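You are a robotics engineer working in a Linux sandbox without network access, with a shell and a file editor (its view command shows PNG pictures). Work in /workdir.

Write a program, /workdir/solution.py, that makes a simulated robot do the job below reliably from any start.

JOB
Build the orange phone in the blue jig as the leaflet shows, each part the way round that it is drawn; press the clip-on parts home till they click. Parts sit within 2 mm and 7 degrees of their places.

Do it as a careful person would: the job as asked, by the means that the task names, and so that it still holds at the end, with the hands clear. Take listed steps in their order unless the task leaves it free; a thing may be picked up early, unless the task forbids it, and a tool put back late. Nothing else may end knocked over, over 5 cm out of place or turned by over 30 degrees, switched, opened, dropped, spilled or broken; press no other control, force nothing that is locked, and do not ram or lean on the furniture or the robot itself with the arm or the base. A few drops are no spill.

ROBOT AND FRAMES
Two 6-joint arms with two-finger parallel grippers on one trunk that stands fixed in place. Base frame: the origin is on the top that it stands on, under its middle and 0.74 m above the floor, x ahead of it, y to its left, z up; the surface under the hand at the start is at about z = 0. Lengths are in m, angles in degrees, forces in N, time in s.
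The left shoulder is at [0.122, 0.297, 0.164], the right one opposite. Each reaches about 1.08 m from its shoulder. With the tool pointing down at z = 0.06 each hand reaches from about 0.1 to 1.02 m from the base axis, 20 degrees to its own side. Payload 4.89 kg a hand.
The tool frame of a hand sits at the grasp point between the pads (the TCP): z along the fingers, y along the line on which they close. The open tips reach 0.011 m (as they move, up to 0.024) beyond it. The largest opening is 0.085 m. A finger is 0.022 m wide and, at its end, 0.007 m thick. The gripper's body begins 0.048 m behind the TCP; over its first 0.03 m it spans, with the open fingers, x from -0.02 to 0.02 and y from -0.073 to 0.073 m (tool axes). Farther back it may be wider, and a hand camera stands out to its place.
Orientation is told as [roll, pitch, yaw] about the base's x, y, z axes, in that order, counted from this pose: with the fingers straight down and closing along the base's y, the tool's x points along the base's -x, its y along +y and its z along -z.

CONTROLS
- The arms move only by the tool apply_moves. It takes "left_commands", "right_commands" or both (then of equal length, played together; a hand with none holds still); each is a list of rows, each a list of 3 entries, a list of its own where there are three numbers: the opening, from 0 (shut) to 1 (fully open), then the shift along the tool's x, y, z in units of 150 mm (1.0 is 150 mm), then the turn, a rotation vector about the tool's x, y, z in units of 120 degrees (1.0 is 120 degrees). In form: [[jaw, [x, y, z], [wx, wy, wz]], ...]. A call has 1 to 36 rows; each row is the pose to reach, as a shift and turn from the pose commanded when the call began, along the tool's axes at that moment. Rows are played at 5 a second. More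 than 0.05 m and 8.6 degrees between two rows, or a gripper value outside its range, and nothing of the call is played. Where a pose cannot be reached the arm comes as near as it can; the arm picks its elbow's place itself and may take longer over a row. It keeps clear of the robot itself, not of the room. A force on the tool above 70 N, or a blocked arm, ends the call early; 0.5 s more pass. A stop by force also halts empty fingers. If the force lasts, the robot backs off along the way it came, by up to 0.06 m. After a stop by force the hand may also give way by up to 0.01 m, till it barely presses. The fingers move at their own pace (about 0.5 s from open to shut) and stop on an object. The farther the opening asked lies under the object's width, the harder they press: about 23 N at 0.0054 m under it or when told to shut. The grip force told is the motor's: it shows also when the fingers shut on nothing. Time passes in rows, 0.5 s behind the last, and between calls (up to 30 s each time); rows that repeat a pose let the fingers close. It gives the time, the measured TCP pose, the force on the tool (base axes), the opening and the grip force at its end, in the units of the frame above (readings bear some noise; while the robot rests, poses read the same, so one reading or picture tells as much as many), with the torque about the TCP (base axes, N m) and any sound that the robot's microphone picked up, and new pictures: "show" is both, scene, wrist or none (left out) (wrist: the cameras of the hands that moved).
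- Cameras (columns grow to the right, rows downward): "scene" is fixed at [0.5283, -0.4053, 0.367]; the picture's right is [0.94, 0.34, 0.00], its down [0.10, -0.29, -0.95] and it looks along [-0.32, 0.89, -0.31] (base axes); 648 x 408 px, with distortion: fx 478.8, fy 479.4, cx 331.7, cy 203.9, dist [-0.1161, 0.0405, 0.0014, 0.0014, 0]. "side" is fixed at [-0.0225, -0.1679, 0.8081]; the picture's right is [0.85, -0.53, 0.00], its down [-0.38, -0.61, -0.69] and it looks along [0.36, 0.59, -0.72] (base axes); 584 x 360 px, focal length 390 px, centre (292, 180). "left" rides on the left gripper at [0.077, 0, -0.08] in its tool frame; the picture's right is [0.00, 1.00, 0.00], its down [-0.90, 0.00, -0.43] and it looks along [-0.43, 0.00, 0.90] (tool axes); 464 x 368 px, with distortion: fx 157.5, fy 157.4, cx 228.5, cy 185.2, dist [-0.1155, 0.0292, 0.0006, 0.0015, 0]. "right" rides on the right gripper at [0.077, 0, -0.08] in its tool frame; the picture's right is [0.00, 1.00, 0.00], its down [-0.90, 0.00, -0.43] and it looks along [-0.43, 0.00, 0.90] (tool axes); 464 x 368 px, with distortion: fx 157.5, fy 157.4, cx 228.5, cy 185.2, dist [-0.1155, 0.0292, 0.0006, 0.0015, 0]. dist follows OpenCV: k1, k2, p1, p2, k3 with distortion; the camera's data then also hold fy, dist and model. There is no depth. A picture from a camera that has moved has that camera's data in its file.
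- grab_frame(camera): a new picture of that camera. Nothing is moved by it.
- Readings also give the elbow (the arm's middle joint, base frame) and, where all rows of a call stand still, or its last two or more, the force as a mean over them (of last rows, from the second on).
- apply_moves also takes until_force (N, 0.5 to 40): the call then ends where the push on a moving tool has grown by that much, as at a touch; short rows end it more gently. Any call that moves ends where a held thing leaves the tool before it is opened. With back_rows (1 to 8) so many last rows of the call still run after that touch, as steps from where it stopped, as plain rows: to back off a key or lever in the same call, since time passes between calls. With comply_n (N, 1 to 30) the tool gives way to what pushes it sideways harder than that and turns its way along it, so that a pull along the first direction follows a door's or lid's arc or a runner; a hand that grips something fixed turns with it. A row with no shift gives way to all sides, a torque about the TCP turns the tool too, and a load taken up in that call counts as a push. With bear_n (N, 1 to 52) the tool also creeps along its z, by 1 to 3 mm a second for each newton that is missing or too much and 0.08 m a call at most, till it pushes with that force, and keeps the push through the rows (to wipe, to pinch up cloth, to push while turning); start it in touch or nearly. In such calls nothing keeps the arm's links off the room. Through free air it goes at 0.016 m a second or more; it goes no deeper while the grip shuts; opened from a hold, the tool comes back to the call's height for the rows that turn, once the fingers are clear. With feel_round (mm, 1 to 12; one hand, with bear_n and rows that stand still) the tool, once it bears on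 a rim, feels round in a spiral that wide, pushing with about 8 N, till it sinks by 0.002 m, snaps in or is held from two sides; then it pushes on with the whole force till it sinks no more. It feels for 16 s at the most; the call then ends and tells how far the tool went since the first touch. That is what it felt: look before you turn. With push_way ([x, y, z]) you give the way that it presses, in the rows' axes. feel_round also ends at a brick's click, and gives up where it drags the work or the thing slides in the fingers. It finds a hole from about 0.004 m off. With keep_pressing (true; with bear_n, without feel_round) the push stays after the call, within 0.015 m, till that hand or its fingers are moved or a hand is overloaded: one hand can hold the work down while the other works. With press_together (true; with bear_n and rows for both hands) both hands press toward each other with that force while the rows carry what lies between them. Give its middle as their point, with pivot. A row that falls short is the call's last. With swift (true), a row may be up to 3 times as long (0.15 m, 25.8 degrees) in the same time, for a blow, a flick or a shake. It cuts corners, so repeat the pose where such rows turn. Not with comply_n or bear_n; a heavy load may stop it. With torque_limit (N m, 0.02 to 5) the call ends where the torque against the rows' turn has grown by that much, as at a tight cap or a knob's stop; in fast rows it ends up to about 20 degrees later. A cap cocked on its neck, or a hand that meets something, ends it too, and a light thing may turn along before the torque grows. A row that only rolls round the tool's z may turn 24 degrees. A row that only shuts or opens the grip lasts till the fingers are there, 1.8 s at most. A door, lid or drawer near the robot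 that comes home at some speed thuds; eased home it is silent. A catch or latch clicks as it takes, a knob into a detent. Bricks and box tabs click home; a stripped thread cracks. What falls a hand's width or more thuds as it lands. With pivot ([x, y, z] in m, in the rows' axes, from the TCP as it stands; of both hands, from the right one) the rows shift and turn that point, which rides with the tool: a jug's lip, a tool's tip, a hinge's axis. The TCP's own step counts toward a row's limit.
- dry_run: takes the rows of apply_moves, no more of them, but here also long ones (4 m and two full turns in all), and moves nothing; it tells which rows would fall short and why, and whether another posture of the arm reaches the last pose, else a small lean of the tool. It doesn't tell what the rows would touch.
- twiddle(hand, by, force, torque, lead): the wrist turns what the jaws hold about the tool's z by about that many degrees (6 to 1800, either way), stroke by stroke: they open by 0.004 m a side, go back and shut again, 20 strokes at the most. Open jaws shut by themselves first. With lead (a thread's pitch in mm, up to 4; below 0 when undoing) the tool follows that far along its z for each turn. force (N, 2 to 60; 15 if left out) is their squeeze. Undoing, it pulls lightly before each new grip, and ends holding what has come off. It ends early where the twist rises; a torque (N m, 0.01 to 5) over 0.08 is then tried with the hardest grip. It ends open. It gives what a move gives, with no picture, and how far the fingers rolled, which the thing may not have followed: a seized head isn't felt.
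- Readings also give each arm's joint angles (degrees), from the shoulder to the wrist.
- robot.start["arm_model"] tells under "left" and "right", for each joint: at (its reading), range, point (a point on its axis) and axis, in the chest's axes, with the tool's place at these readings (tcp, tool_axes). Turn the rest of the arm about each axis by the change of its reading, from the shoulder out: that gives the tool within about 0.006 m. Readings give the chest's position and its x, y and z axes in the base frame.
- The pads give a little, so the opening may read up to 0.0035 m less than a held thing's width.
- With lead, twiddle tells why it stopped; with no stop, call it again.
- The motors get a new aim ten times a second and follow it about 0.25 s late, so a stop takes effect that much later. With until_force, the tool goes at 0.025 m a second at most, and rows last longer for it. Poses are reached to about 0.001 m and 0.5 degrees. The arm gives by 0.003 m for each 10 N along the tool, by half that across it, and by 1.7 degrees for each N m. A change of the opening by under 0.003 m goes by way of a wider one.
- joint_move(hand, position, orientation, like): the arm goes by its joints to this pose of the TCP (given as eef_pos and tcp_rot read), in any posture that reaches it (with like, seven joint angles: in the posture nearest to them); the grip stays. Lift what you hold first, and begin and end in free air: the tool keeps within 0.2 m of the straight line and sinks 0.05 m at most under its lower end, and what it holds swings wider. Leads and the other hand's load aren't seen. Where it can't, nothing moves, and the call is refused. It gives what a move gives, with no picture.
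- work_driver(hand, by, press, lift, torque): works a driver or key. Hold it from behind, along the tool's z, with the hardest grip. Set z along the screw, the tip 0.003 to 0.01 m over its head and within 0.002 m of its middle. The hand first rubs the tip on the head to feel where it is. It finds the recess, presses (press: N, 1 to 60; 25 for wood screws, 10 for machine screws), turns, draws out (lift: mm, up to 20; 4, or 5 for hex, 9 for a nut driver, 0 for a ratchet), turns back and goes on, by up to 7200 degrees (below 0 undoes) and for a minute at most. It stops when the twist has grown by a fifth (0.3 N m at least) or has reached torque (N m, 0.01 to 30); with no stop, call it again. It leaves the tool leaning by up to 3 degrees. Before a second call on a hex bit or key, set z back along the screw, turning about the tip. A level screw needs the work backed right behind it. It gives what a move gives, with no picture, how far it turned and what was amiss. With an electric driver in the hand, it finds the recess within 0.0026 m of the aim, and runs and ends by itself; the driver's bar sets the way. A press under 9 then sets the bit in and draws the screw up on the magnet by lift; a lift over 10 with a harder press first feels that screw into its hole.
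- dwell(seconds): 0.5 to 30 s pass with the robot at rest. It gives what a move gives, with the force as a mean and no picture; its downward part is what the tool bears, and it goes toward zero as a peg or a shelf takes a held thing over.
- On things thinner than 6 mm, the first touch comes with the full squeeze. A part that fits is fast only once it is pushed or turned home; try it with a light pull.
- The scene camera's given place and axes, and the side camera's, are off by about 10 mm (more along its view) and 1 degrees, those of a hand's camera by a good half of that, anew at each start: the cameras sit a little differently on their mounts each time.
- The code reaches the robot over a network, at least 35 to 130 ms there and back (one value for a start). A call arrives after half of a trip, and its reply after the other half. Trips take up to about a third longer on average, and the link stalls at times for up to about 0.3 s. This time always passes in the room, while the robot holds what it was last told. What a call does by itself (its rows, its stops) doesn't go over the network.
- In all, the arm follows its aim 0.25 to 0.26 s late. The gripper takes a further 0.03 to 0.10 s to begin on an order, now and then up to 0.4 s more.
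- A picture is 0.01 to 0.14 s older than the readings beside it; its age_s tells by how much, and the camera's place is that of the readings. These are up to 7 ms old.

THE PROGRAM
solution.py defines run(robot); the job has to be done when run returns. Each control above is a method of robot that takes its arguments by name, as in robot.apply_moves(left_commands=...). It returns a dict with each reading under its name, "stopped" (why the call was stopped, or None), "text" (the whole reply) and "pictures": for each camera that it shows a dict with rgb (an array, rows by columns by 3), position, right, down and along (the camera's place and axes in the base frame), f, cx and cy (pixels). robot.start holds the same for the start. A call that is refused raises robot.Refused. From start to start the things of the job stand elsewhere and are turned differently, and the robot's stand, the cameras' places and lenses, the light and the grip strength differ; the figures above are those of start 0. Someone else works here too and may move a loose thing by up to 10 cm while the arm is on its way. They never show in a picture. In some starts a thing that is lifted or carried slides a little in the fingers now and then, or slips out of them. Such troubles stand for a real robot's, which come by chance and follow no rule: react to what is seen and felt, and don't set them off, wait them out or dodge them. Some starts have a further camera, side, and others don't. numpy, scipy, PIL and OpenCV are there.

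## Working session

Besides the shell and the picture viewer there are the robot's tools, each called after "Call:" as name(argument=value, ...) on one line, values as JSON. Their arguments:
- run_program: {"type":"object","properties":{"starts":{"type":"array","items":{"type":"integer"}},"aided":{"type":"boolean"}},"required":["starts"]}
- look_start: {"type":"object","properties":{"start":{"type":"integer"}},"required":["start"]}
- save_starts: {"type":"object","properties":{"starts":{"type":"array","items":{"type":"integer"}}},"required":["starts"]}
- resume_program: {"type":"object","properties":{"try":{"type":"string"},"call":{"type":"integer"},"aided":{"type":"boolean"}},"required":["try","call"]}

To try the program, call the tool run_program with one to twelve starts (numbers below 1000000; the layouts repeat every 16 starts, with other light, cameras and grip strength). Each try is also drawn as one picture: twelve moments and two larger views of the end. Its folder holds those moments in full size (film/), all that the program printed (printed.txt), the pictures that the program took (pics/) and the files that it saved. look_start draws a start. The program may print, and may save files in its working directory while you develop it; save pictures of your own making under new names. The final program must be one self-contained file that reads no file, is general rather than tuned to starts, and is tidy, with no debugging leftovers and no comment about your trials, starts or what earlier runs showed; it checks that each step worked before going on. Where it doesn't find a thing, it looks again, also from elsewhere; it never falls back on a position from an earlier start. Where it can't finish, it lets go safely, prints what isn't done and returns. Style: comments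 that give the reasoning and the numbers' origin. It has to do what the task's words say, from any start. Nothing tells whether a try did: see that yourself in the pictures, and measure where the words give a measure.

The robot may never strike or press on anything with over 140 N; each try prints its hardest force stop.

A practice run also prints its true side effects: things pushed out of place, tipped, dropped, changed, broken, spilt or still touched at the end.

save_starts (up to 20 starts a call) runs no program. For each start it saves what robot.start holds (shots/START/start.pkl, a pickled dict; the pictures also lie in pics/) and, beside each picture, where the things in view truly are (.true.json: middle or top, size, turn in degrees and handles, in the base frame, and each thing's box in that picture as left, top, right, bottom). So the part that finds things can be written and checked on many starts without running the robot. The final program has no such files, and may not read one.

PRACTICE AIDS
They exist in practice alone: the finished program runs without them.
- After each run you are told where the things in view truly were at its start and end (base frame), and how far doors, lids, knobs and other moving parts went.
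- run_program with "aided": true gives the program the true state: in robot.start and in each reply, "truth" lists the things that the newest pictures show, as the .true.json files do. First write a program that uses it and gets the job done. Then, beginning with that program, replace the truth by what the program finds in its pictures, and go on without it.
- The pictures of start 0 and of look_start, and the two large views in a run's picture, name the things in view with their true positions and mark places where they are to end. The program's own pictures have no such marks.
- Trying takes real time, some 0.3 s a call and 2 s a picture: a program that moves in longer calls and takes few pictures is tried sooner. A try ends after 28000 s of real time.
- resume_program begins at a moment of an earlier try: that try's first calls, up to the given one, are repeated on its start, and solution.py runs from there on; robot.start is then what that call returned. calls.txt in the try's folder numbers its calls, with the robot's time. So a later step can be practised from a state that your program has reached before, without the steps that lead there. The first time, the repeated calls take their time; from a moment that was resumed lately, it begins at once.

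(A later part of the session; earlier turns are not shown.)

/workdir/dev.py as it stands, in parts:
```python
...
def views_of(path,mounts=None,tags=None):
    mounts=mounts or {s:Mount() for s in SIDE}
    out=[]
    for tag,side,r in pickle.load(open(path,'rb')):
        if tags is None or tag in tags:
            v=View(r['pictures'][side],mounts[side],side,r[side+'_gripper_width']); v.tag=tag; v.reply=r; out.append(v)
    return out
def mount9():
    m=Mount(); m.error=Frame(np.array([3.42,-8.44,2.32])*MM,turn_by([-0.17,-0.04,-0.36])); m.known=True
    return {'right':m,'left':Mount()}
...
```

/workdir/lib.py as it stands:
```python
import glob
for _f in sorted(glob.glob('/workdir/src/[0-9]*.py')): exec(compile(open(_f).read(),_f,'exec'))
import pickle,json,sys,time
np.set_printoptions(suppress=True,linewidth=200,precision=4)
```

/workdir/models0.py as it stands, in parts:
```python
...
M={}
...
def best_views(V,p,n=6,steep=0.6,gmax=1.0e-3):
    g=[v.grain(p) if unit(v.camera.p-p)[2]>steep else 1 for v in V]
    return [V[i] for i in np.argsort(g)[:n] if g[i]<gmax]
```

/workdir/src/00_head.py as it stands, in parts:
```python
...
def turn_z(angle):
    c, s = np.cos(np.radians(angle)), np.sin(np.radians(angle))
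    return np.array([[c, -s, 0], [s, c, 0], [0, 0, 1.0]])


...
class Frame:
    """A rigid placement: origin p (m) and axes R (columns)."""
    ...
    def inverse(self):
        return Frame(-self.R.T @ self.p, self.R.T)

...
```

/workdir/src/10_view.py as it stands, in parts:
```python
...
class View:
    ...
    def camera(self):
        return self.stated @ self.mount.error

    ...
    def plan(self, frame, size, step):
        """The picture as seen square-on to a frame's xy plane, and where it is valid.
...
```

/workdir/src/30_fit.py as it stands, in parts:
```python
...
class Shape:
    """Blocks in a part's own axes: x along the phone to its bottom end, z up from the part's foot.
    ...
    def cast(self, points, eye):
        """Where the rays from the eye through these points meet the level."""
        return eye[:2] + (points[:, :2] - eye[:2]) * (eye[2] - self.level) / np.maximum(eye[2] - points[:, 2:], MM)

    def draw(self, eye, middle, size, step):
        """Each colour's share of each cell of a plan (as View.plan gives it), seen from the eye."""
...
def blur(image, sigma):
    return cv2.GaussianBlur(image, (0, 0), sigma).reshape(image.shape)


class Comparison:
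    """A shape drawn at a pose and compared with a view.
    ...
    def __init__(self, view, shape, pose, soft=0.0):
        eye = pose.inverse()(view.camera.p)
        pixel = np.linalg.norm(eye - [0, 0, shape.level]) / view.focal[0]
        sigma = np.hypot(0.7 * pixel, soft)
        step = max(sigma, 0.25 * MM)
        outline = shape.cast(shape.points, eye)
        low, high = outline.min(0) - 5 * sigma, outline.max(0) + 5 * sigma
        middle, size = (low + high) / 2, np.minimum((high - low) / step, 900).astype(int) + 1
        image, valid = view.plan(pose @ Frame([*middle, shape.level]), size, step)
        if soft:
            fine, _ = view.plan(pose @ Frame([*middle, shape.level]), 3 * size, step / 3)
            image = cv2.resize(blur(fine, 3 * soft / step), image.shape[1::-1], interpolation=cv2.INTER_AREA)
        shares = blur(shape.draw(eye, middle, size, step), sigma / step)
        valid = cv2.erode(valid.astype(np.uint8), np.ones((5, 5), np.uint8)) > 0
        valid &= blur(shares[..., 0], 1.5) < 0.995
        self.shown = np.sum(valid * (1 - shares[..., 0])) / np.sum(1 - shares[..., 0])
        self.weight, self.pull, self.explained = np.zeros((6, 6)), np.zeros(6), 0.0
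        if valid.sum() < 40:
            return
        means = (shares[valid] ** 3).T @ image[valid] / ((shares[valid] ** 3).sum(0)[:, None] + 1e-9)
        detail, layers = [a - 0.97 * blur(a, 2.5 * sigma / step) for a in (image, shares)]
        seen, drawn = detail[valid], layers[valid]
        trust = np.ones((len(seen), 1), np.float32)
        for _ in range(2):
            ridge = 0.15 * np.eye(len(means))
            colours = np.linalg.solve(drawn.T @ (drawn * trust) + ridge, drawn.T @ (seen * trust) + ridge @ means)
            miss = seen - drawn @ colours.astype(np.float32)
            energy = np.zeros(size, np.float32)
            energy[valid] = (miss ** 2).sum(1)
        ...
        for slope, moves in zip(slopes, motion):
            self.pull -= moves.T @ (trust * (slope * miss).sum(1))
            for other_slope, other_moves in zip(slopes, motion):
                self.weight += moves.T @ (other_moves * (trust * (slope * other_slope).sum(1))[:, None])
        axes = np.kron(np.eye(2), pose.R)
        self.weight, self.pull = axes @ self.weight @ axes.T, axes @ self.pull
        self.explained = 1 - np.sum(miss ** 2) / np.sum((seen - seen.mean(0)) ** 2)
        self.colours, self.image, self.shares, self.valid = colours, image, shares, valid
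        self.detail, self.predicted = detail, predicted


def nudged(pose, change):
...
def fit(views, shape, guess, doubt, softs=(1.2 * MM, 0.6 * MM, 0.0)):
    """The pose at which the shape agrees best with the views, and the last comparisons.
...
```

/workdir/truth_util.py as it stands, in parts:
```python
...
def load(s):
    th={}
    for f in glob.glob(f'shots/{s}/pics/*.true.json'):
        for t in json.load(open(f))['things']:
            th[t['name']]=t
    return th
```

View /workdir/v/a.png

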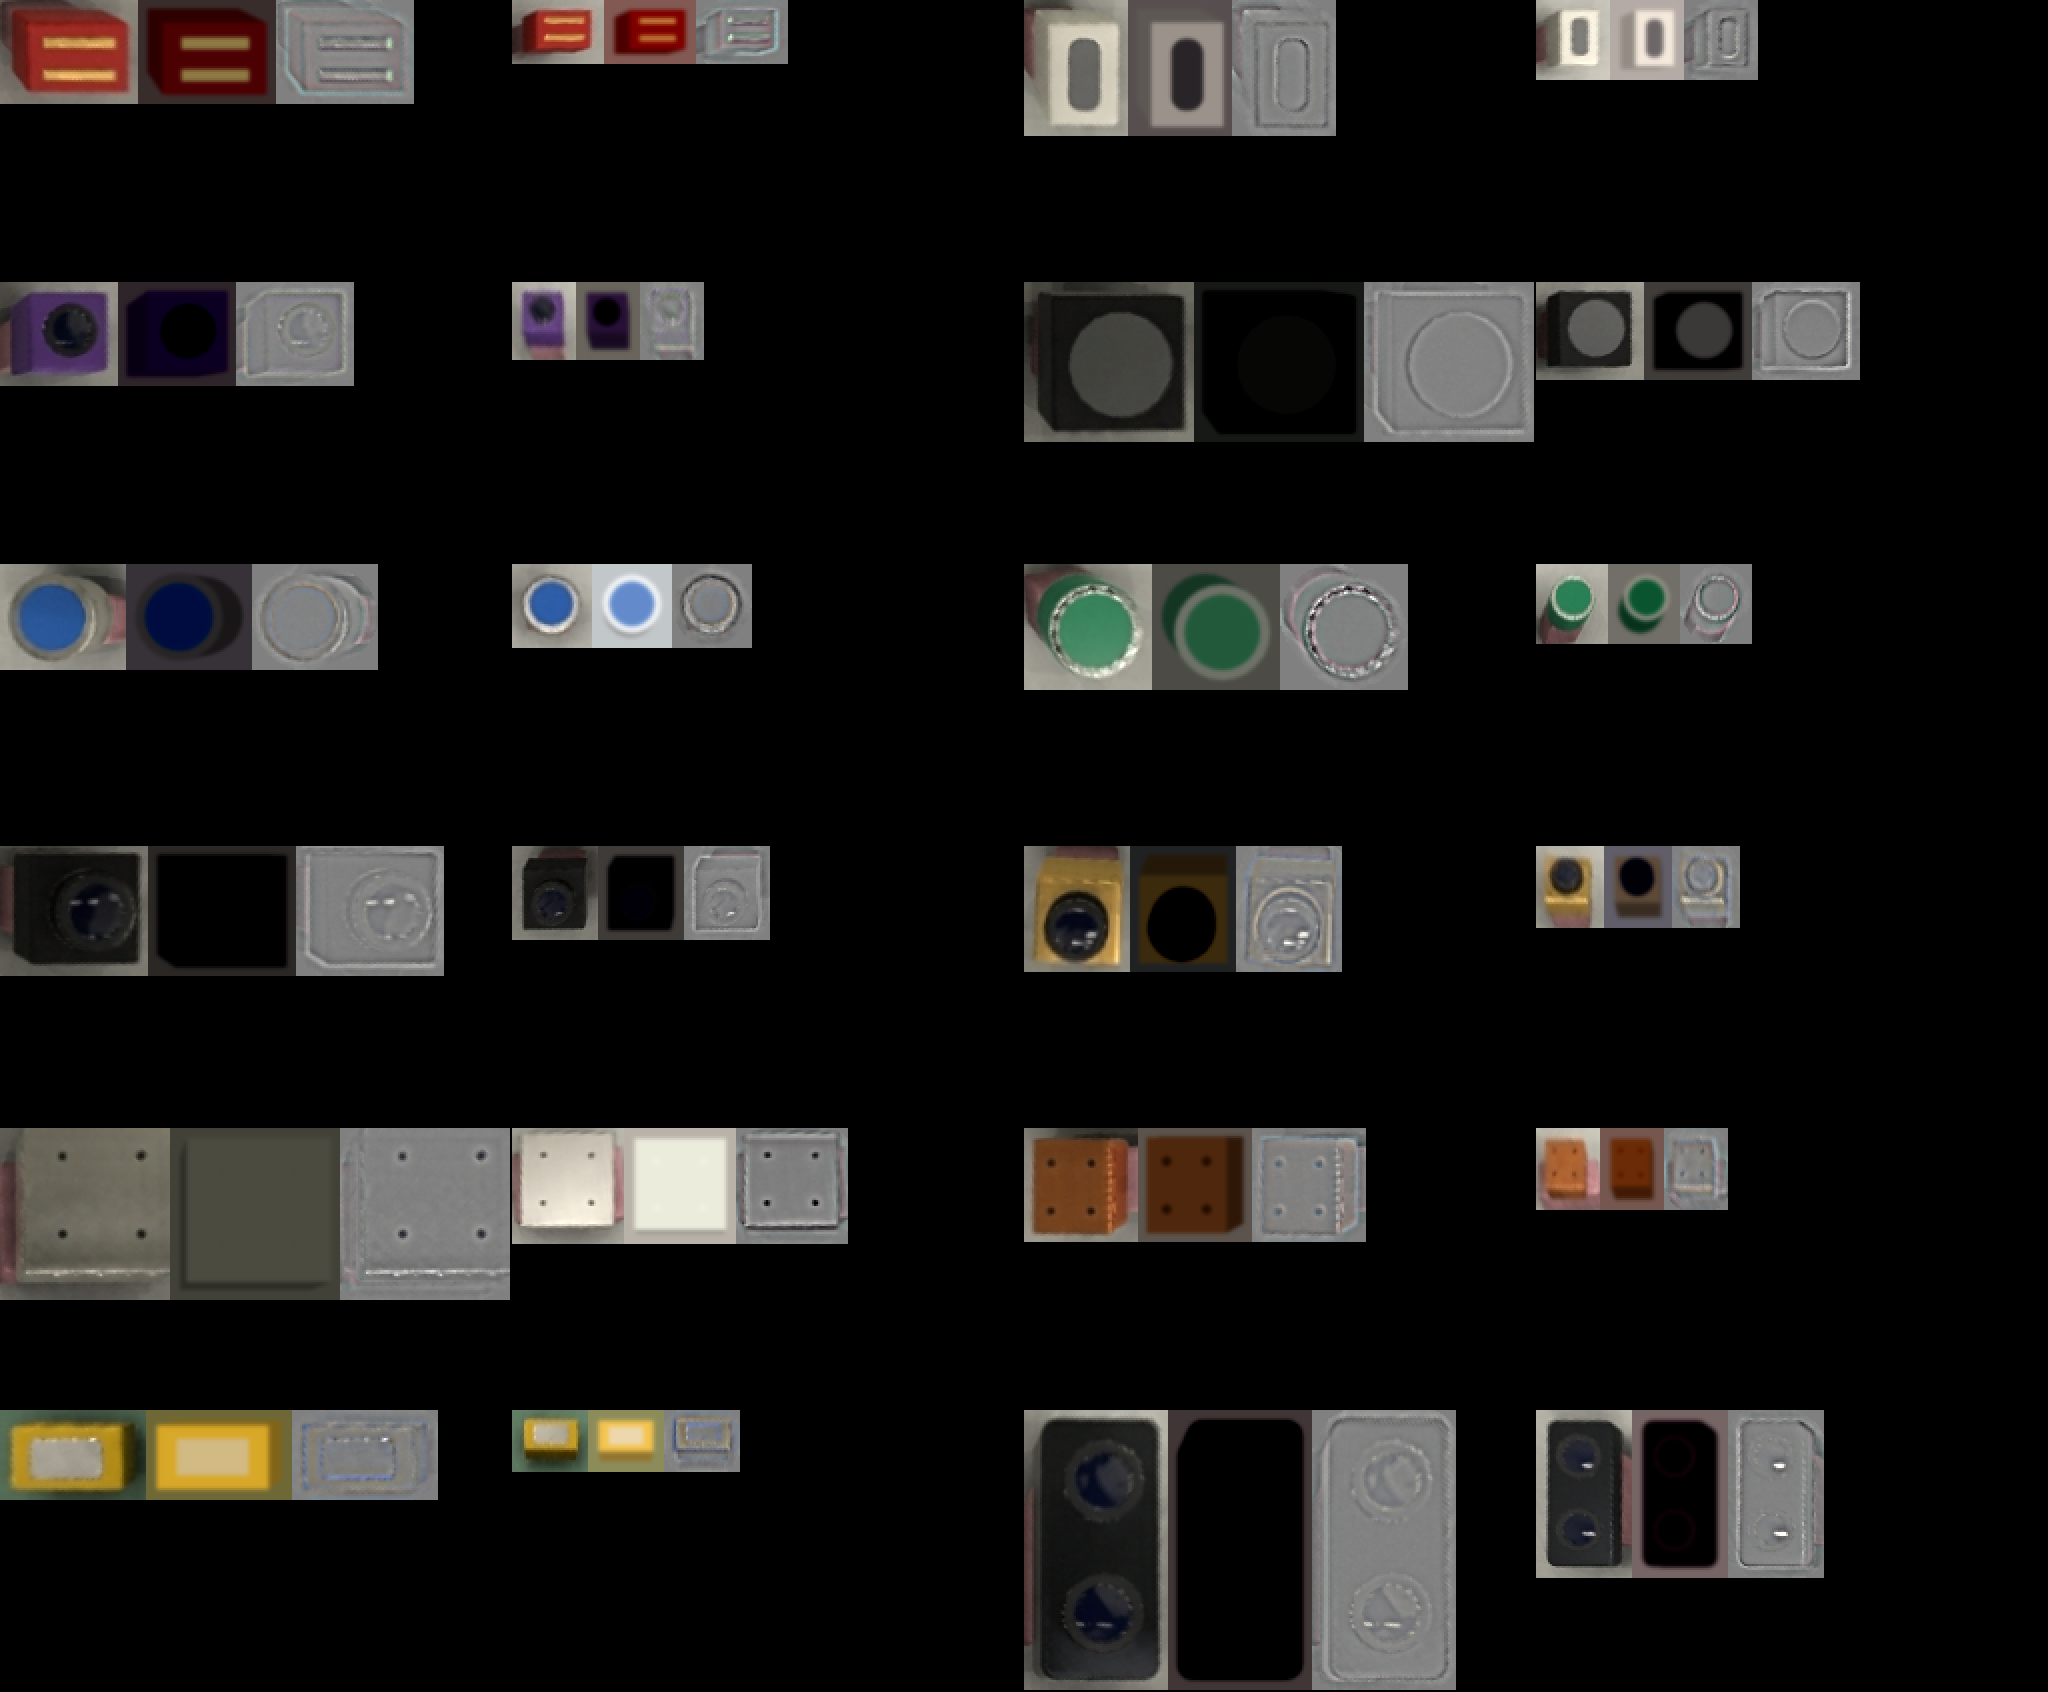

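```bash
cd /workdir && python - <<'EOF'
s=open('src/30_fit.py').read()
s=s.replace('''        sigma = np.hypot(0.7 * pixel, soft)
        step = max(sigma, 0.25 * MM)
''','''        smooth = np.hypot(0.6 * pixel, soft)
        sigma = step = np.hypot(0.45 * pixel, smooth)       # the camera's own blur is about 0.45 pixels
''')
s=s.replace('''        image, valid = view.plan(pose @ Frame([*middle, shape.level]), size, step)
        if soft:
            fine, _ = view.plan(pose @ Frame([*middle, shape.level]), 3 * size, step / 3)
            image = cv2.resize(blur(fine, 3 * soft / step), image.shape[1::-1], interpolation=cv2.INTER_AREA)
        shares = blur(shape.draw(eye, middle, size, step), sigma / step)
''','''        fine = 1 if step < 1.2 * pixel else 3
        image, valid = view.plan(pose @ Frame([*middle, shape.level]), fine * size, step / fine)
        centres = np.s_[fine // 2::fine, fine // 2::fine]
        image, valid = blur(image, fine * smooth / step)[centres].copy(), valid[centres]
        shares = blur(shape.draw(eye, middle, size, step), 0.96)
''')
s=s.replace("a - 0.97 * blur(a, 2.5 * sigma / step)","a - 0.9 * blur(a, 2.5)")
s=s.replace("        self.detail, self.predicted = detail, predicted\n","        self.detail, self.predicted = detail, predicted\n        self.loss = (np.sum(miss ** 2) + np.sum(((detail - blur(detail, 2.5))[~valid & blur(valid * 1.0, 2).astype(bool)]) ** 2) * 0) * step ** 2\n")
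s=s.replace("        self.loss = (np.sum(miss ** 2) + np.sum(((detail - blur(detail, 2.5))[~valid & blur(valid * 1.0, 2).astype(bool)]) ** 2) * 0) * step ** 2\n","")
open('src/30_fit.py','w').write(s)
EOF
cat > shapefit.py <<'EOF'
from models0 import *
def shapefit(name,W,pose=None,fixed=(),sweeps=5,tilt=False,fixz=True,pa=None):
    f,pa0,p0=M[name]; pa=dict(pa or pa0); pose=pose or p0
    Shape.FINE=5
    sh=f(**pa); pose,_=fit(W,sh,pose,(3*MM,0.01*MM if fixz else 2*MM,3 if tilt else 0.01,5))
    for it in range(sweeps):
        sh=f(**pa); data=[]
        for v in W:
            eye=pose.inverse()(v.camera.p); px=np.linalg.norm(eye-[0,0,sh.level])/v.focal[0]; step=0.7*px
            o=sh.cast(sh.points,eye); lo,hi=o.min(0)-5*step,o.max(0)+5*step; mid,size=(lo+hi)/2,np.minimum((hi-lo)/step,700).astype(int)+1
            im,ok=v.plan(pose@Frame([*mid,sh.level]),size,step); im=blur(im,0.85)
            ok=cv2.erode(ok.astype(np.uint8),np.ones((5,5),np.uint8))>0
            def layers(s,eye=eye,mid=mid,size=size,step=step,lev=sh.level):
                s.level=lev; a=blur(s.draw(eye,mid,size,step),1.03); return a-0.95*blur(a,2.5)
            L=layers(sh); ok&=blur(np.abs(L-np.median(L,(0,1))).sum(-1),1.5)>0.02
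            d=(im-0.95*blur(im,2.5))[ok]; L=L[ok]; w=np.ones((len(d),1))
            for _ in range(2):
                c=np.linalg.solve(L.T@(L*w)+1e-3*np.eye(L.shape[1]),L.T@(d*w)); r=d-L@c; e=(r**2).sum(1,keepdims=True); w=1/(1+e/(2*e.mean()))
            data.append((layers,ok,c,r,w/np.sqrt(e.mean())/np.sqrt(e.mean())))
        keys=[k for k in pa if k not in fixed]; Js=[[] for _ in data]
        for k in keys:
            a,b=f(**{**pa,k:pa[k]+0.2}),f(**{**pa,k:pa[k]-0.2})
            for J,(layers,ok,c,r,w) in zip(Js,data): J.append((((layers(a)-layers(b))[ok]@c)/0.4*np.sqrt(w)).ravel().astype(np.float32))
        for k in range(3):
            for J,(layers,ok,c,r,w) in zip(Js,data):
                out=[]
                for sg in (1,-1):
                    s=f(**pa); T=Frame(np.eye(3)[k]*sg*0.2*MM) if k<2 else Frame(R=turn_z(sg*np.degrees(0.2*MM/np.abs(sh.points).max())))
                    s.solids=[(T(t),T(b),cc) for t,b,cc in s.solids]; out.append(layers(s)[ok]@c)
                J.append(((out[0]-out[1])/0.4*np.sqrt(w)).ravel().astype(np.float32))
        A=sum(np.array(J)@np.array(J).T for J in Js)/10; g=sum(np.array(J)@(d[3]*np.sqrt(d[4])).ravel() for J,d in zip(Js,data))/10
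        x=np.clip(np.linalg.solve(A+1.5*np.eye(len(g)),g),-0.6,0.6)
        for k,dx in zip(keys,x): pa[k]+=dx
        pose=pose@Frame([*(x[-3:-1]*MM),0],turn_z(np.degrees(x[-1]*MM/np.abs(sh.points).max())))
        if tilt: pose,_=fit(W,f(**pa),pose,(3*MM,0.01*MM if fixz else 2*MM,3,5),(0,))
    sd=np.sqrt(np.diag(np.linalg.inv(A+0.1*np.eye(len(g)))))
    Shape.FINE=3
    print(name,(pose.p*1000).round(2),round(pose.yaw,2),round(pose.tilt,2),' '.join('%s=%.2f%s'%(k,pa[k],'?' if s>0.15 else '') for k,s in zip(keys,sd)),np.round([Comparison(v,f(**pa),pose).explained for v in W],2),flush=True)
    return pa,pose
if __name__=='__main__':
    V=views_of('runs/012_start9/log.pkl',mount9()); out={}
    for n in sys.argv[2:]:
        f,pa,pose=M[n]; W=best_views(V,pose([0,0,f(**pa).level]),10 if n in('jig','frame') else 7,gmax=1.3e-3)
        out[n]=shapefit(n,W,tilt=n=='cover',fixz=n!='cover',fixed=('H',) if n=='cover' else ())
    pickle.dump({n:(a,p.p,p.R) for n,(a,p) in out.items()},open(sys.argv[1],'wb'))
EOF
export OMP_NUM_THREADS=1; (python shapefit.py v/sf1.pkl jack earpiece selfie speaker motor finger maincam wide square copper card camcover battery port strip large small board cover &  python shapefit.py v/sf2.pkl frame jig ; wait)
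```

```text
jack [ 273.12 -345.49   13.  ] -90.1 0.0 L=12.46 W=8.67 H=5.13 l=8.80 w=1.12 y=2.00 x=0.11 [0.8  0.94 0.76]
earpiece [ 335.12 -345.04   12.99] -90.01 0.0 L=8.62 W=12.60 H=4.99 l=4.06 w=9.10 [0.75 0.6  0.9  0.89 0.64 0.75 0.7 ]
selfie [ 459.13 -343.79   12.98] -90.13 0.0 L=9.64 H=4.72 d=6.53 h=5.12 [0.45 0.3  0.47 0.52 0.56 0.68 0.76]
speaker [ 272.53 -283.6    12.97] -85.35 0.0 L=16.46 H=5.10 d=13.00 [0.63 0.83 0.77 0.82 0.92 0.56 0.75]
motor [ 396.54 -282.41   12.98] -84.01 0.0 D=10.53 H=4.42 d=8.34 [-0.09 -0.04  0.71 -0.06  0.75  0.71  0.08]
finger [ 397.13 -344.34   12.99] -98.05 0.0 D=11.78 H=3.83 d=9.43 [0.44 0.21 0.46 0.2  0.2  0.68 0.7 ]
maincam [ 271.94 -221.49   12.96] -90.45 0.0 L=13.64 H=4.40 d=9.37 h=6.31 e=6.44? [0.44 0.52 0.64 0.86 0.58 0.73 0.77]
wide [ 457.96 -219.97   12.99] -86.49 0.0 L=10.53 H=4.52 d=7.72 h=5.97 [0.45 0.18 0.45 0.53 0.56 0.6 ]
square [ 334.02 -220.92   12.98] -92.04 0.0 L=17.67 H=3.72 a=4.49 d=1.13 [-0.23  0.26 -0.62 -0.32  0.16  0.71  0.37]
copper [ 458.41 -281.88   12.98] -92.77 0.0 L=9.74 W=11.88 H=3.72 a=2.50 b=3.00 d=1.12 [0.34 0.3  0.41 0.19 0.42 0.6  0.58]
card [ 147.23 -117.77   -0.01] 81.91 0.0 L=13.79 W=7.96 H=3.29 l=8.99 w=4.88 x=-0.01 [0.81 0.82 0.81 0.77]
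camcover [ 334.49 -283.05   12.99] -89.61 0.0 L=14.48 W=32.63 H=3.61 y=8.07 d=9.98 e=7.06 d2=9.91 e2=7.16 y2=8.18 h=4.36 [0.57 0.31 0.75 0.55 0.63 0.74 0.54]
battery [273.34 353.04  12.87] -83.62 0.01 L=47.23 W=51.52 H=5.34 x=-19.56 l=7.13 w=50.56 [0.16 0.22 0.22 0.13 0.16 0.29 0.29]
port [281.76 143.22  12.93] -91.17 0.0 L=19.80 W=17.56 H=1.08 hx=5.99 hy=-5.02 hd=2.87 cx=-5.44 cy=3.20 cl=3.89 cw=7.94 ch=2.48 ux=6.28 uy=3.10 ul=7.11 uw=8.62 uh=4.00 [0.6  0.63 0.58 0.58 0.49 0.82 0.81]
strip [375.49 172.09  11.93] -84.96 0.0 H=1.66 px=31.74 py=10.62 pl=5.97 pw=8.93 ph=2.22 sl=4.99 sw=7.41 k=9.98 w=6.98 [0.58 0.45 0.57 0.52 0.49 0.62 0.68]
large [ 215.77 -108.96   -0.01] 95.88 0.03 L=38.69 W=56.64 H=8.86 cx=-10.52 cy=16.52 cd=11.75 wd=9.92 gx=7.98 g1=20.95 g1w=3.06 g2=-19.03 g2w=8.03 gl=12.01 rx=8.81 rd=12.53 rh=10.35 [0.65 0.66 0.69 0.67 0.84 0.83 0.58]
small [115.71 -69.1   -0.02] -89.44 0.0 L=18.82 W=56.90 H=8.53 g1=18.23 g2=-17.98 gl=12.08 gw=6.07 [0.79 0.66]
frame [179.69 311.35  12.47] -87.13 0.14 L=133.67 W=57.78 H=3.83 DL=137.71 DW=61.86 dh=2.04 wh=6.02 gap=0.61 lean=0.36 thick=0.79 jx=-57.46 jy=-16.98 ex=-58.55 ey=0.09 sx=-58.57 sy=17.09 lx=54.14 ly=16.43 mx=53.98 my=-19.44 bx=17.13 px=-29.59 qx=54.15 qy=-7.99 oy=3.05 post=5.11 [0.5  0.73 0.84 0.77 0.82 0.35 0.87]
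board [184.88 184.19  12.81] -86.07 0.01 L=38.58 W=52.85 H=1.46 hx=15.27 hy=20.60 hd=2.51 cx=-10.45 cy=16.54 ms=14.37 ws=11.37 wh=3.22 bx=7.98 by=6.53 bl=15.98 bh=2.89 sx=-7.52 sy=-15.95 sl=7.89 sw=9.93 kx=8.48 ky=-9.56 kl=14.09 kw=8.06 nx=14.52 ny=-21.09 nh=2.68 [0.65 0.58 0.58 0.62 0.86 0.78]
cover [439.45 336.81   5.78] 165.65 3.0 L=139.40 W=62.89 cx=-40.62 cy=16.53 cd=9.81 wd=8.64 fx=-21.02 fd=13.77 kl=15.44 kw=33.53 kh=1.34 [0.73 0.84 0.48 0.61 0.6  0.68 0.61]
jig [329.51 -65.2   -0.04] -89.84 0.06 L=198.16 W=110.78 H=7.78 sx=90.95 sy=46.96 sd=6.25 sh=8.94 pl=133.02 pw=48.94 ph=15.76 gx=69.56 gy=31.53 gl=18.14 gt=4.07 gh=20.72 ex=60.46 ey=22.16 t0=-81.91 t1=-96.33 tw=10.02 [0.25 0.16 0.19 0.09 0.14 0.13 0.33 0.63 0.26 0.33]
```

```bash
cd /workdir
tail -n 45 runs/008_start9/printed.txt | cut -c1-170; sed -n '/^def run/,$p' runs/008_start9/solution.py
```

```text
def run(robot):
    b = Bot(robot); log=[]
    b.goto('left', [0.45,0.29,0.42], rmat([0,0,0]))
    P,R=b.pose('right'); R=rmat([0,0,0])
    def mv(d,tag,hold=0,n=None,**kw):
        nonlocal P
        d=np.array(d)/1000; n=n or max(1,int(np.ceil(np.linalg.norm(d)/0.03)))
        rows=[[1,list(R.T@d*(i/n)/0.15),[0,0,0]] for i in range(1,n+1)]
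        r=robot.apply_moves(right_commands=rows+[rows[-1]]*hold,**kw); P=P+d
        log.append((tag,d*1000,P*1000,np.array(r['right_eef_pos'])*1000,r['right_tcp_rot'],r['time_s'],r['right_joint angles'],r['right_force']))
    mv([-200,0,0],'a'); mv([-20,150,-200],'a',3)
    for i in range(40): mv([0.1,0,0],'x.1')
    for i in range(30): mv([0,0,-0.2],'z.2')
    for i in range(12): mv([0,0,5],'up5',1); mv([0,0,-5],'dn5',1)
    for i in range(12): mv([0,0,5],'up5',1); mv([0,0,-5],'dn5slow',1,n=10)
    for i in range(12): mv([0,0,5],'up5',1); mv([0,0,-5],'dn5uf',1,n=3,until_force=5)
    for i in range(12): mv([0,0,5],'up5',1); mv([0,0,-5],'dn5vslow',1,n=30)
    for i in range(12): mv([0,0,1],'up1',1); mv([0,0,-1],'dn1',1)
    pickle.dump(log,open('log.pkl','wb'))
```

```bash
cd /workdir && tail -n 32 runs/007_start9/printed.txt | cut -c1-170; sed -n '/^def run/,$p' runs/007_start9/solution.py
```

```text
[-200.    0.    0.] tcp [-1.3 -1.  -1.4] cam [-1.4 -0.5 -1.3] [ 4.321e-01  5.000e-04 -9.018e-01] 0.0
[ -20.  150. -225.] tcp [-0.7 -1.  -0.6] cam [-0.1 -0.5 -0.6] [ 4.304e-01 -1.000e-04 -9.026e-01] -0.0002
[0. 0. 0.] tcp [-0.6 -1.1 -0.5] cam [-0.1 -0.6 -0.6] [ 4.307e-01  6.000e-04 -9.025e-01] -0.0003
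[ 0. 20.  0.] tcp [-1.8 -0.4 -0.6] cam [-1.8  0.  -0.2] [ 4.311e-01 -1.000e-04 -9.023e-01] -0.0001
[  0. -20.   0.] tcp [-1.4  0.4 -0.7] cam [-1.4  1.  -0.7] [ 0.4308  0.0011 -0.9024] -0.0002
[20.  0.  0.] tcp [-1.4  0.7  0. ] cam [-1.2  0.9 -0.1] [ 4.304e-01  6.000e-04 -9.027e-01] -0.0002
[-20.   0.   0.] tcp [ 0.1 -0.4 -0.3] cam [ 0.5  0.  -0.4] [ 4.312e-01  6.000e-04 -9.022e-01] -0.0004
[ 0.  0. 20.] tcp [-0.2 -0.3 -1. ] cam [-0.1  0.2 -1. ] [ 4.308e-01  7.000e-04 -9.024e-01] -0.0001
[  0.   0. -20.] tcp [-1.4  0.2 -1.3] cam [-0.9  0.6 -1.3] [ 4.305e-01  5.000e-04 -9.026e-01] -0.0004
[0.4 0.  0. ] tcp [-1.6  0.2  0. ] cam [-1.2  0.5  0.2] [ 4.309e-01  5.000e-04 -9.024e-01] -0.0002
[0.4 0.  0. ] tcp [-1.   0.1 -0.2] cam [-0.6  0.7 -0.1] [ 4.308e-01  4.000e-04 -9.025e-01] -0.0002
[0.4 0.  0. ] tcp [-0.4 -0.1 -0.3] cam [ 0.   0.4 -0.2] [ 4.308e-01  7.000e-04 -9.025e-01] -0.0003
[-0.4  0.   0. ] tcp [-0.1 -0.1 -0.3] cam [ 0.3  0.4 -0.2] [ 4.308e-01  7.000e-04 -9.025e-01] -0.0003
[-0.4  0.   0. ] tcp [ 0.   0.  -0.3] cam [ 0.   0.3 -0.3] [ 4.310e-01  7.000e-04 -9.024e-01] -0.0003
[-0.4  0.   0. ] tcp [ 0.4  0.  -0.3] cam [ 0.5  0.3 -0.3] [ 4.309e-01  6.000e-04 -9.024e-01] -0.0003
[0.  0.4 0. ] tcp [ 0.4 -0.4 -0.3] cam [ 0.4 -0.1 -0.3] [ 4.309e-01  6.000e-04 -9.024e-01] -0.0003
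[0.  0.4 0. ] tcp [ 0.4 -0.8 -0.3] cam [ 0.5 -0.5 -0.3] [ 4.309e-01  6.000e-04 -9.024e-01] -0.0003
[0.  0.4 0. ] tcp [ 0.3 -0.1 -0.3] cam [ 0.6  0.2 -0.2] [ 4.312e-01  5.000e-04 -9.023e-01] -0.0005
[ 0.  -0.4  0. ] tcp [-0.7  0.2 -0.4] cam [-0.3  0.8 -0.5] [ 4.312e-01  5.000e-04 -9.022e-01] -0.0003
[ 0.  -0.4  0. ] tcp [ 0.5  0.3 -0.3] cam [ 0.3  1.  -0.4] [ 4.311e-01  5.000e-04 -9.023e-01] -0.0003
[ 0.  -0.4  0. ] tcp [ 0.2  0.5 -1.1] cam [ 0.4  0.7 -1. ] [ 4.312e-01  5.000e-04 -9.023e-01] -0.0003
[0.  0.  0.4] tcp [ 0.2  0.5 -1.5] cam [ 0.4  0.7 -1.3] [ 4.312e-01  5.000e-04 -9.023e-01] -0.0003
[0.  0.  0.4] tcp [ 0.2  0.5 -1.9] cam [ 0.4  0.7 -1.8] [ 4.312e-01  6.000e-04 -9.023e-01] -0.0003
[0.  0.  0.4] tcp [ 0.3  0.1 -1.3] cam [ 0.5  0.6 -1.2] [ 4.312e-01  5.000e-04 -9.023e-01] -0.0002
[ 0.   0.  -0.4] tcp [ 0.3  0.1 -0.9] cam [ 0.5  0.6 -0.8] [ 4.311e-01  4.000e-04 -9.023e-01] -0.0002
[ 0.   0.  -0.4] tcp [ 0.4  0.1 -1. ] cam [ 0.5  0.6 -0.9] [ 4.311e-01  4.000e-04 -9.023e-01] -0.0002
[ 0.   0.  -0.4] tcp [ 0.4  0.1 -0.6] cam [ 0.5  0.6 -0.5] [ 4.311e-01  4.000e-04 -9.023e-01] -0.0002
def run(robot):
    b = Bot(robot); log=[]
    b.goto('left', [0.45,0.29,0.42], rmat([0,0,0]))
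    P,R=b.pose('right'); R=rmat([0,0,0]); C=robot.start['pictures']['right']['position'].copy()
    def mv(d,hold=1,n=None,tag=''):
        nonlocal P,C
        d=np.array(d)/1000; n=n or max(1,int(np.ceil(np.linalg.norm(d)/0.03)))
        rows=[[1,list(R.T@d*(i/n)/0.15),[0,0,0]] for i in range(1,n+1)]
        r=robot.apply_moves(right_commands=rows+[rows[-1]]*hold,show='wrist'); P=P+d; C=C+d
        p=r['pictures']['right']
        print(d*1000,'tcp',((r['right_eef_pos']-P)*1000).round(1),'cam',((p['position']-C)*1000).round(1),p['along'],p['right'][0])
        log.append((P,r))
    mv([-200,0,0]); mv([-20,150,-225])
    mv([0,0,0],10); 
    for d in ([0,20,0],[0,-20,0],[20,0,0],[-20,0,0],[0,0,20],[0,0,-20]): mv(d)
    for ax in range(3):
        for sg in (1,-1):
            for i in range(3):
                d=np.zeros(3); d[ax]=sg*0.4; mv(d)
    pickle.dump(log,open('log.pkl','wb'))
```

```bash
cd /workdir && python - <<'EOF'
import pickle,numpy as np
np.set_printoptions(suppress=True,linewidth=220,precision=1)
L=pickle.load(open('runs/008_start9/log.pkl','rb'))
from collections import defaultdict
g=defaultdict(list)
for tag,d,P,a,*_ in L: g[tag].append(np.r_[a-P,a])
for t,v in g.items():
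    v=np.array(v)
    if t in('x.1','z.2'):
        print(t); print((v[:,3:]-v[0,3:]).T)
    else: print(t,v[:,:3].mean(0),v[:,:3].std(0).round(2).tolist())
print(np.array(g['dn5vslow'])[:,:3].T); print(np.array(g['dn1'])[:,:3].T)
EOF
```

```text
a [-2.1 -1.  -1.2] [0.0, 0.3, 0.3]
x.1
[[ 0.   0.1  0.3  1.4  1.3  1.1  1.2  1.2  1.2  2.1  2.1  2.1  2.1  2.8  2.6  2.5  2.7  2.7  3.2  3.4  4.2  4.2  4.3  4.2  4.2  4.2  4.2  4.3  5.4  5.1  4.4  4.2  4.2  4.2  5.2  5.2  5.2  5.2  5.2  5.2]
 [ 0.   0.4  0.8  0.8  0.8  0.8  0.8  0.8  0.8  0.9  0.9  0.9  0.9 -0.2  0.1  0.1  1.   1.   1.   1.   1.1  1.1  1.   1.   1.   1.   1.   1.1  1.   0.8  1.  -0.1  0.   0.9  0.6  0.5  0.5  0.6  0.5  0.6]
 [ 0.   0.1  0.1  1.2  1.2 -0.1  1.1  0.9  1.   1.   1.   1.   1.   0.7  0.7  0.7  0.9  0.9  0.4  0.1 -0.9 -0.9  0.2  0.2  0.2  0.2  0.2  1.3  1.  -0.2  1.1  1.   1.   1.   0.9  0.8  0.8  0.8  0.8  0.8]]
z.2
[[ 0.   0.   0.  -0.8 -0.8 -0.8 -0.9 -0.8  0.1  0.1  0.1  0.1 -0.9 -0.8 -0.8 -0.8 -0.8 -0.8  0.2  0.2  0.2  0.   0.3  0.2  0.2  0.2  0.3  0.2  0.2  0.2]
 [ 0.   0.   0.  -0.3 -0.2 -0.2 -0.1 -0.2 -0.2 -0.2 -0.2 -0.2 -0.3 -0.3 -0.3  0.2  0.2  0.2  0.2  0.2  0.3 -0.8  0.2  0.2  0.3  0.3  0.1  0.1  0.1  0.1]
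 [ 0.   0.   0.  -0.7 -0.7 -1.9 -1.2 -2.3 -2.4 -2.4 -2.4 -2.4 -2.3 -2.2 -2.3 -2.8 -2.8 -2.8 -3.1 -3.1 -4.2 -4.2 -4.  -4.1 -5.1 -5.1 -6.3 -6.2 -6.2 -6.2]]
up5 [ 0.1 -0.3 -0.1] [0.69, 0.58, 0.64]
dn5 [-0.1 -0.5  0.1] [0.62, 0.57, 0.54]
dn5slow [ 0.  -0.3 -0.1] [0.35, 0.43, 0.69]
dn5uf [ 0.4 -0.1  0. ] [0.48, 0.49, 0.64]
dn5vslow [ 0.3  0.  -0.1] [0.43, 0.42, 0.32]
up1 [ 0.7  0.5 -0.3] [0.4, 0.31, 0.58]
dn1 [ 0.6  0.4 -0. ] [0.38, 0.44, 0.72]
[[ 0.8  0.2 -0.1  0.2  0.5  0.6  0.  -0.1  0.8  1.1 -0.4  0.2]
 [-0.3  0.2  0.  -0.2  0.2  0.   0.7 -0.9  0.1 -0.5  0.3  0.5]
 [-0.6  0.   0.4  0.  -0.4 -0.4  0.2 -0.4  0.  -0.5  0.3 -0.1]]
[[ 0.1  0.9  0.9  1.1  1.2  1.1  0.3  0.3  0.3  0.4  0.4  0.3]
 [ 0.6  0.4  0.4  0.4  0.5  1.5  0.3  0.3  0.3 -0.6  0.4  0.5]
 [ 0.   0.7  0.7  0.8  0.7 -0.4  0.2  0.2  0.2 -1.  -1.3 -1.1]]
```

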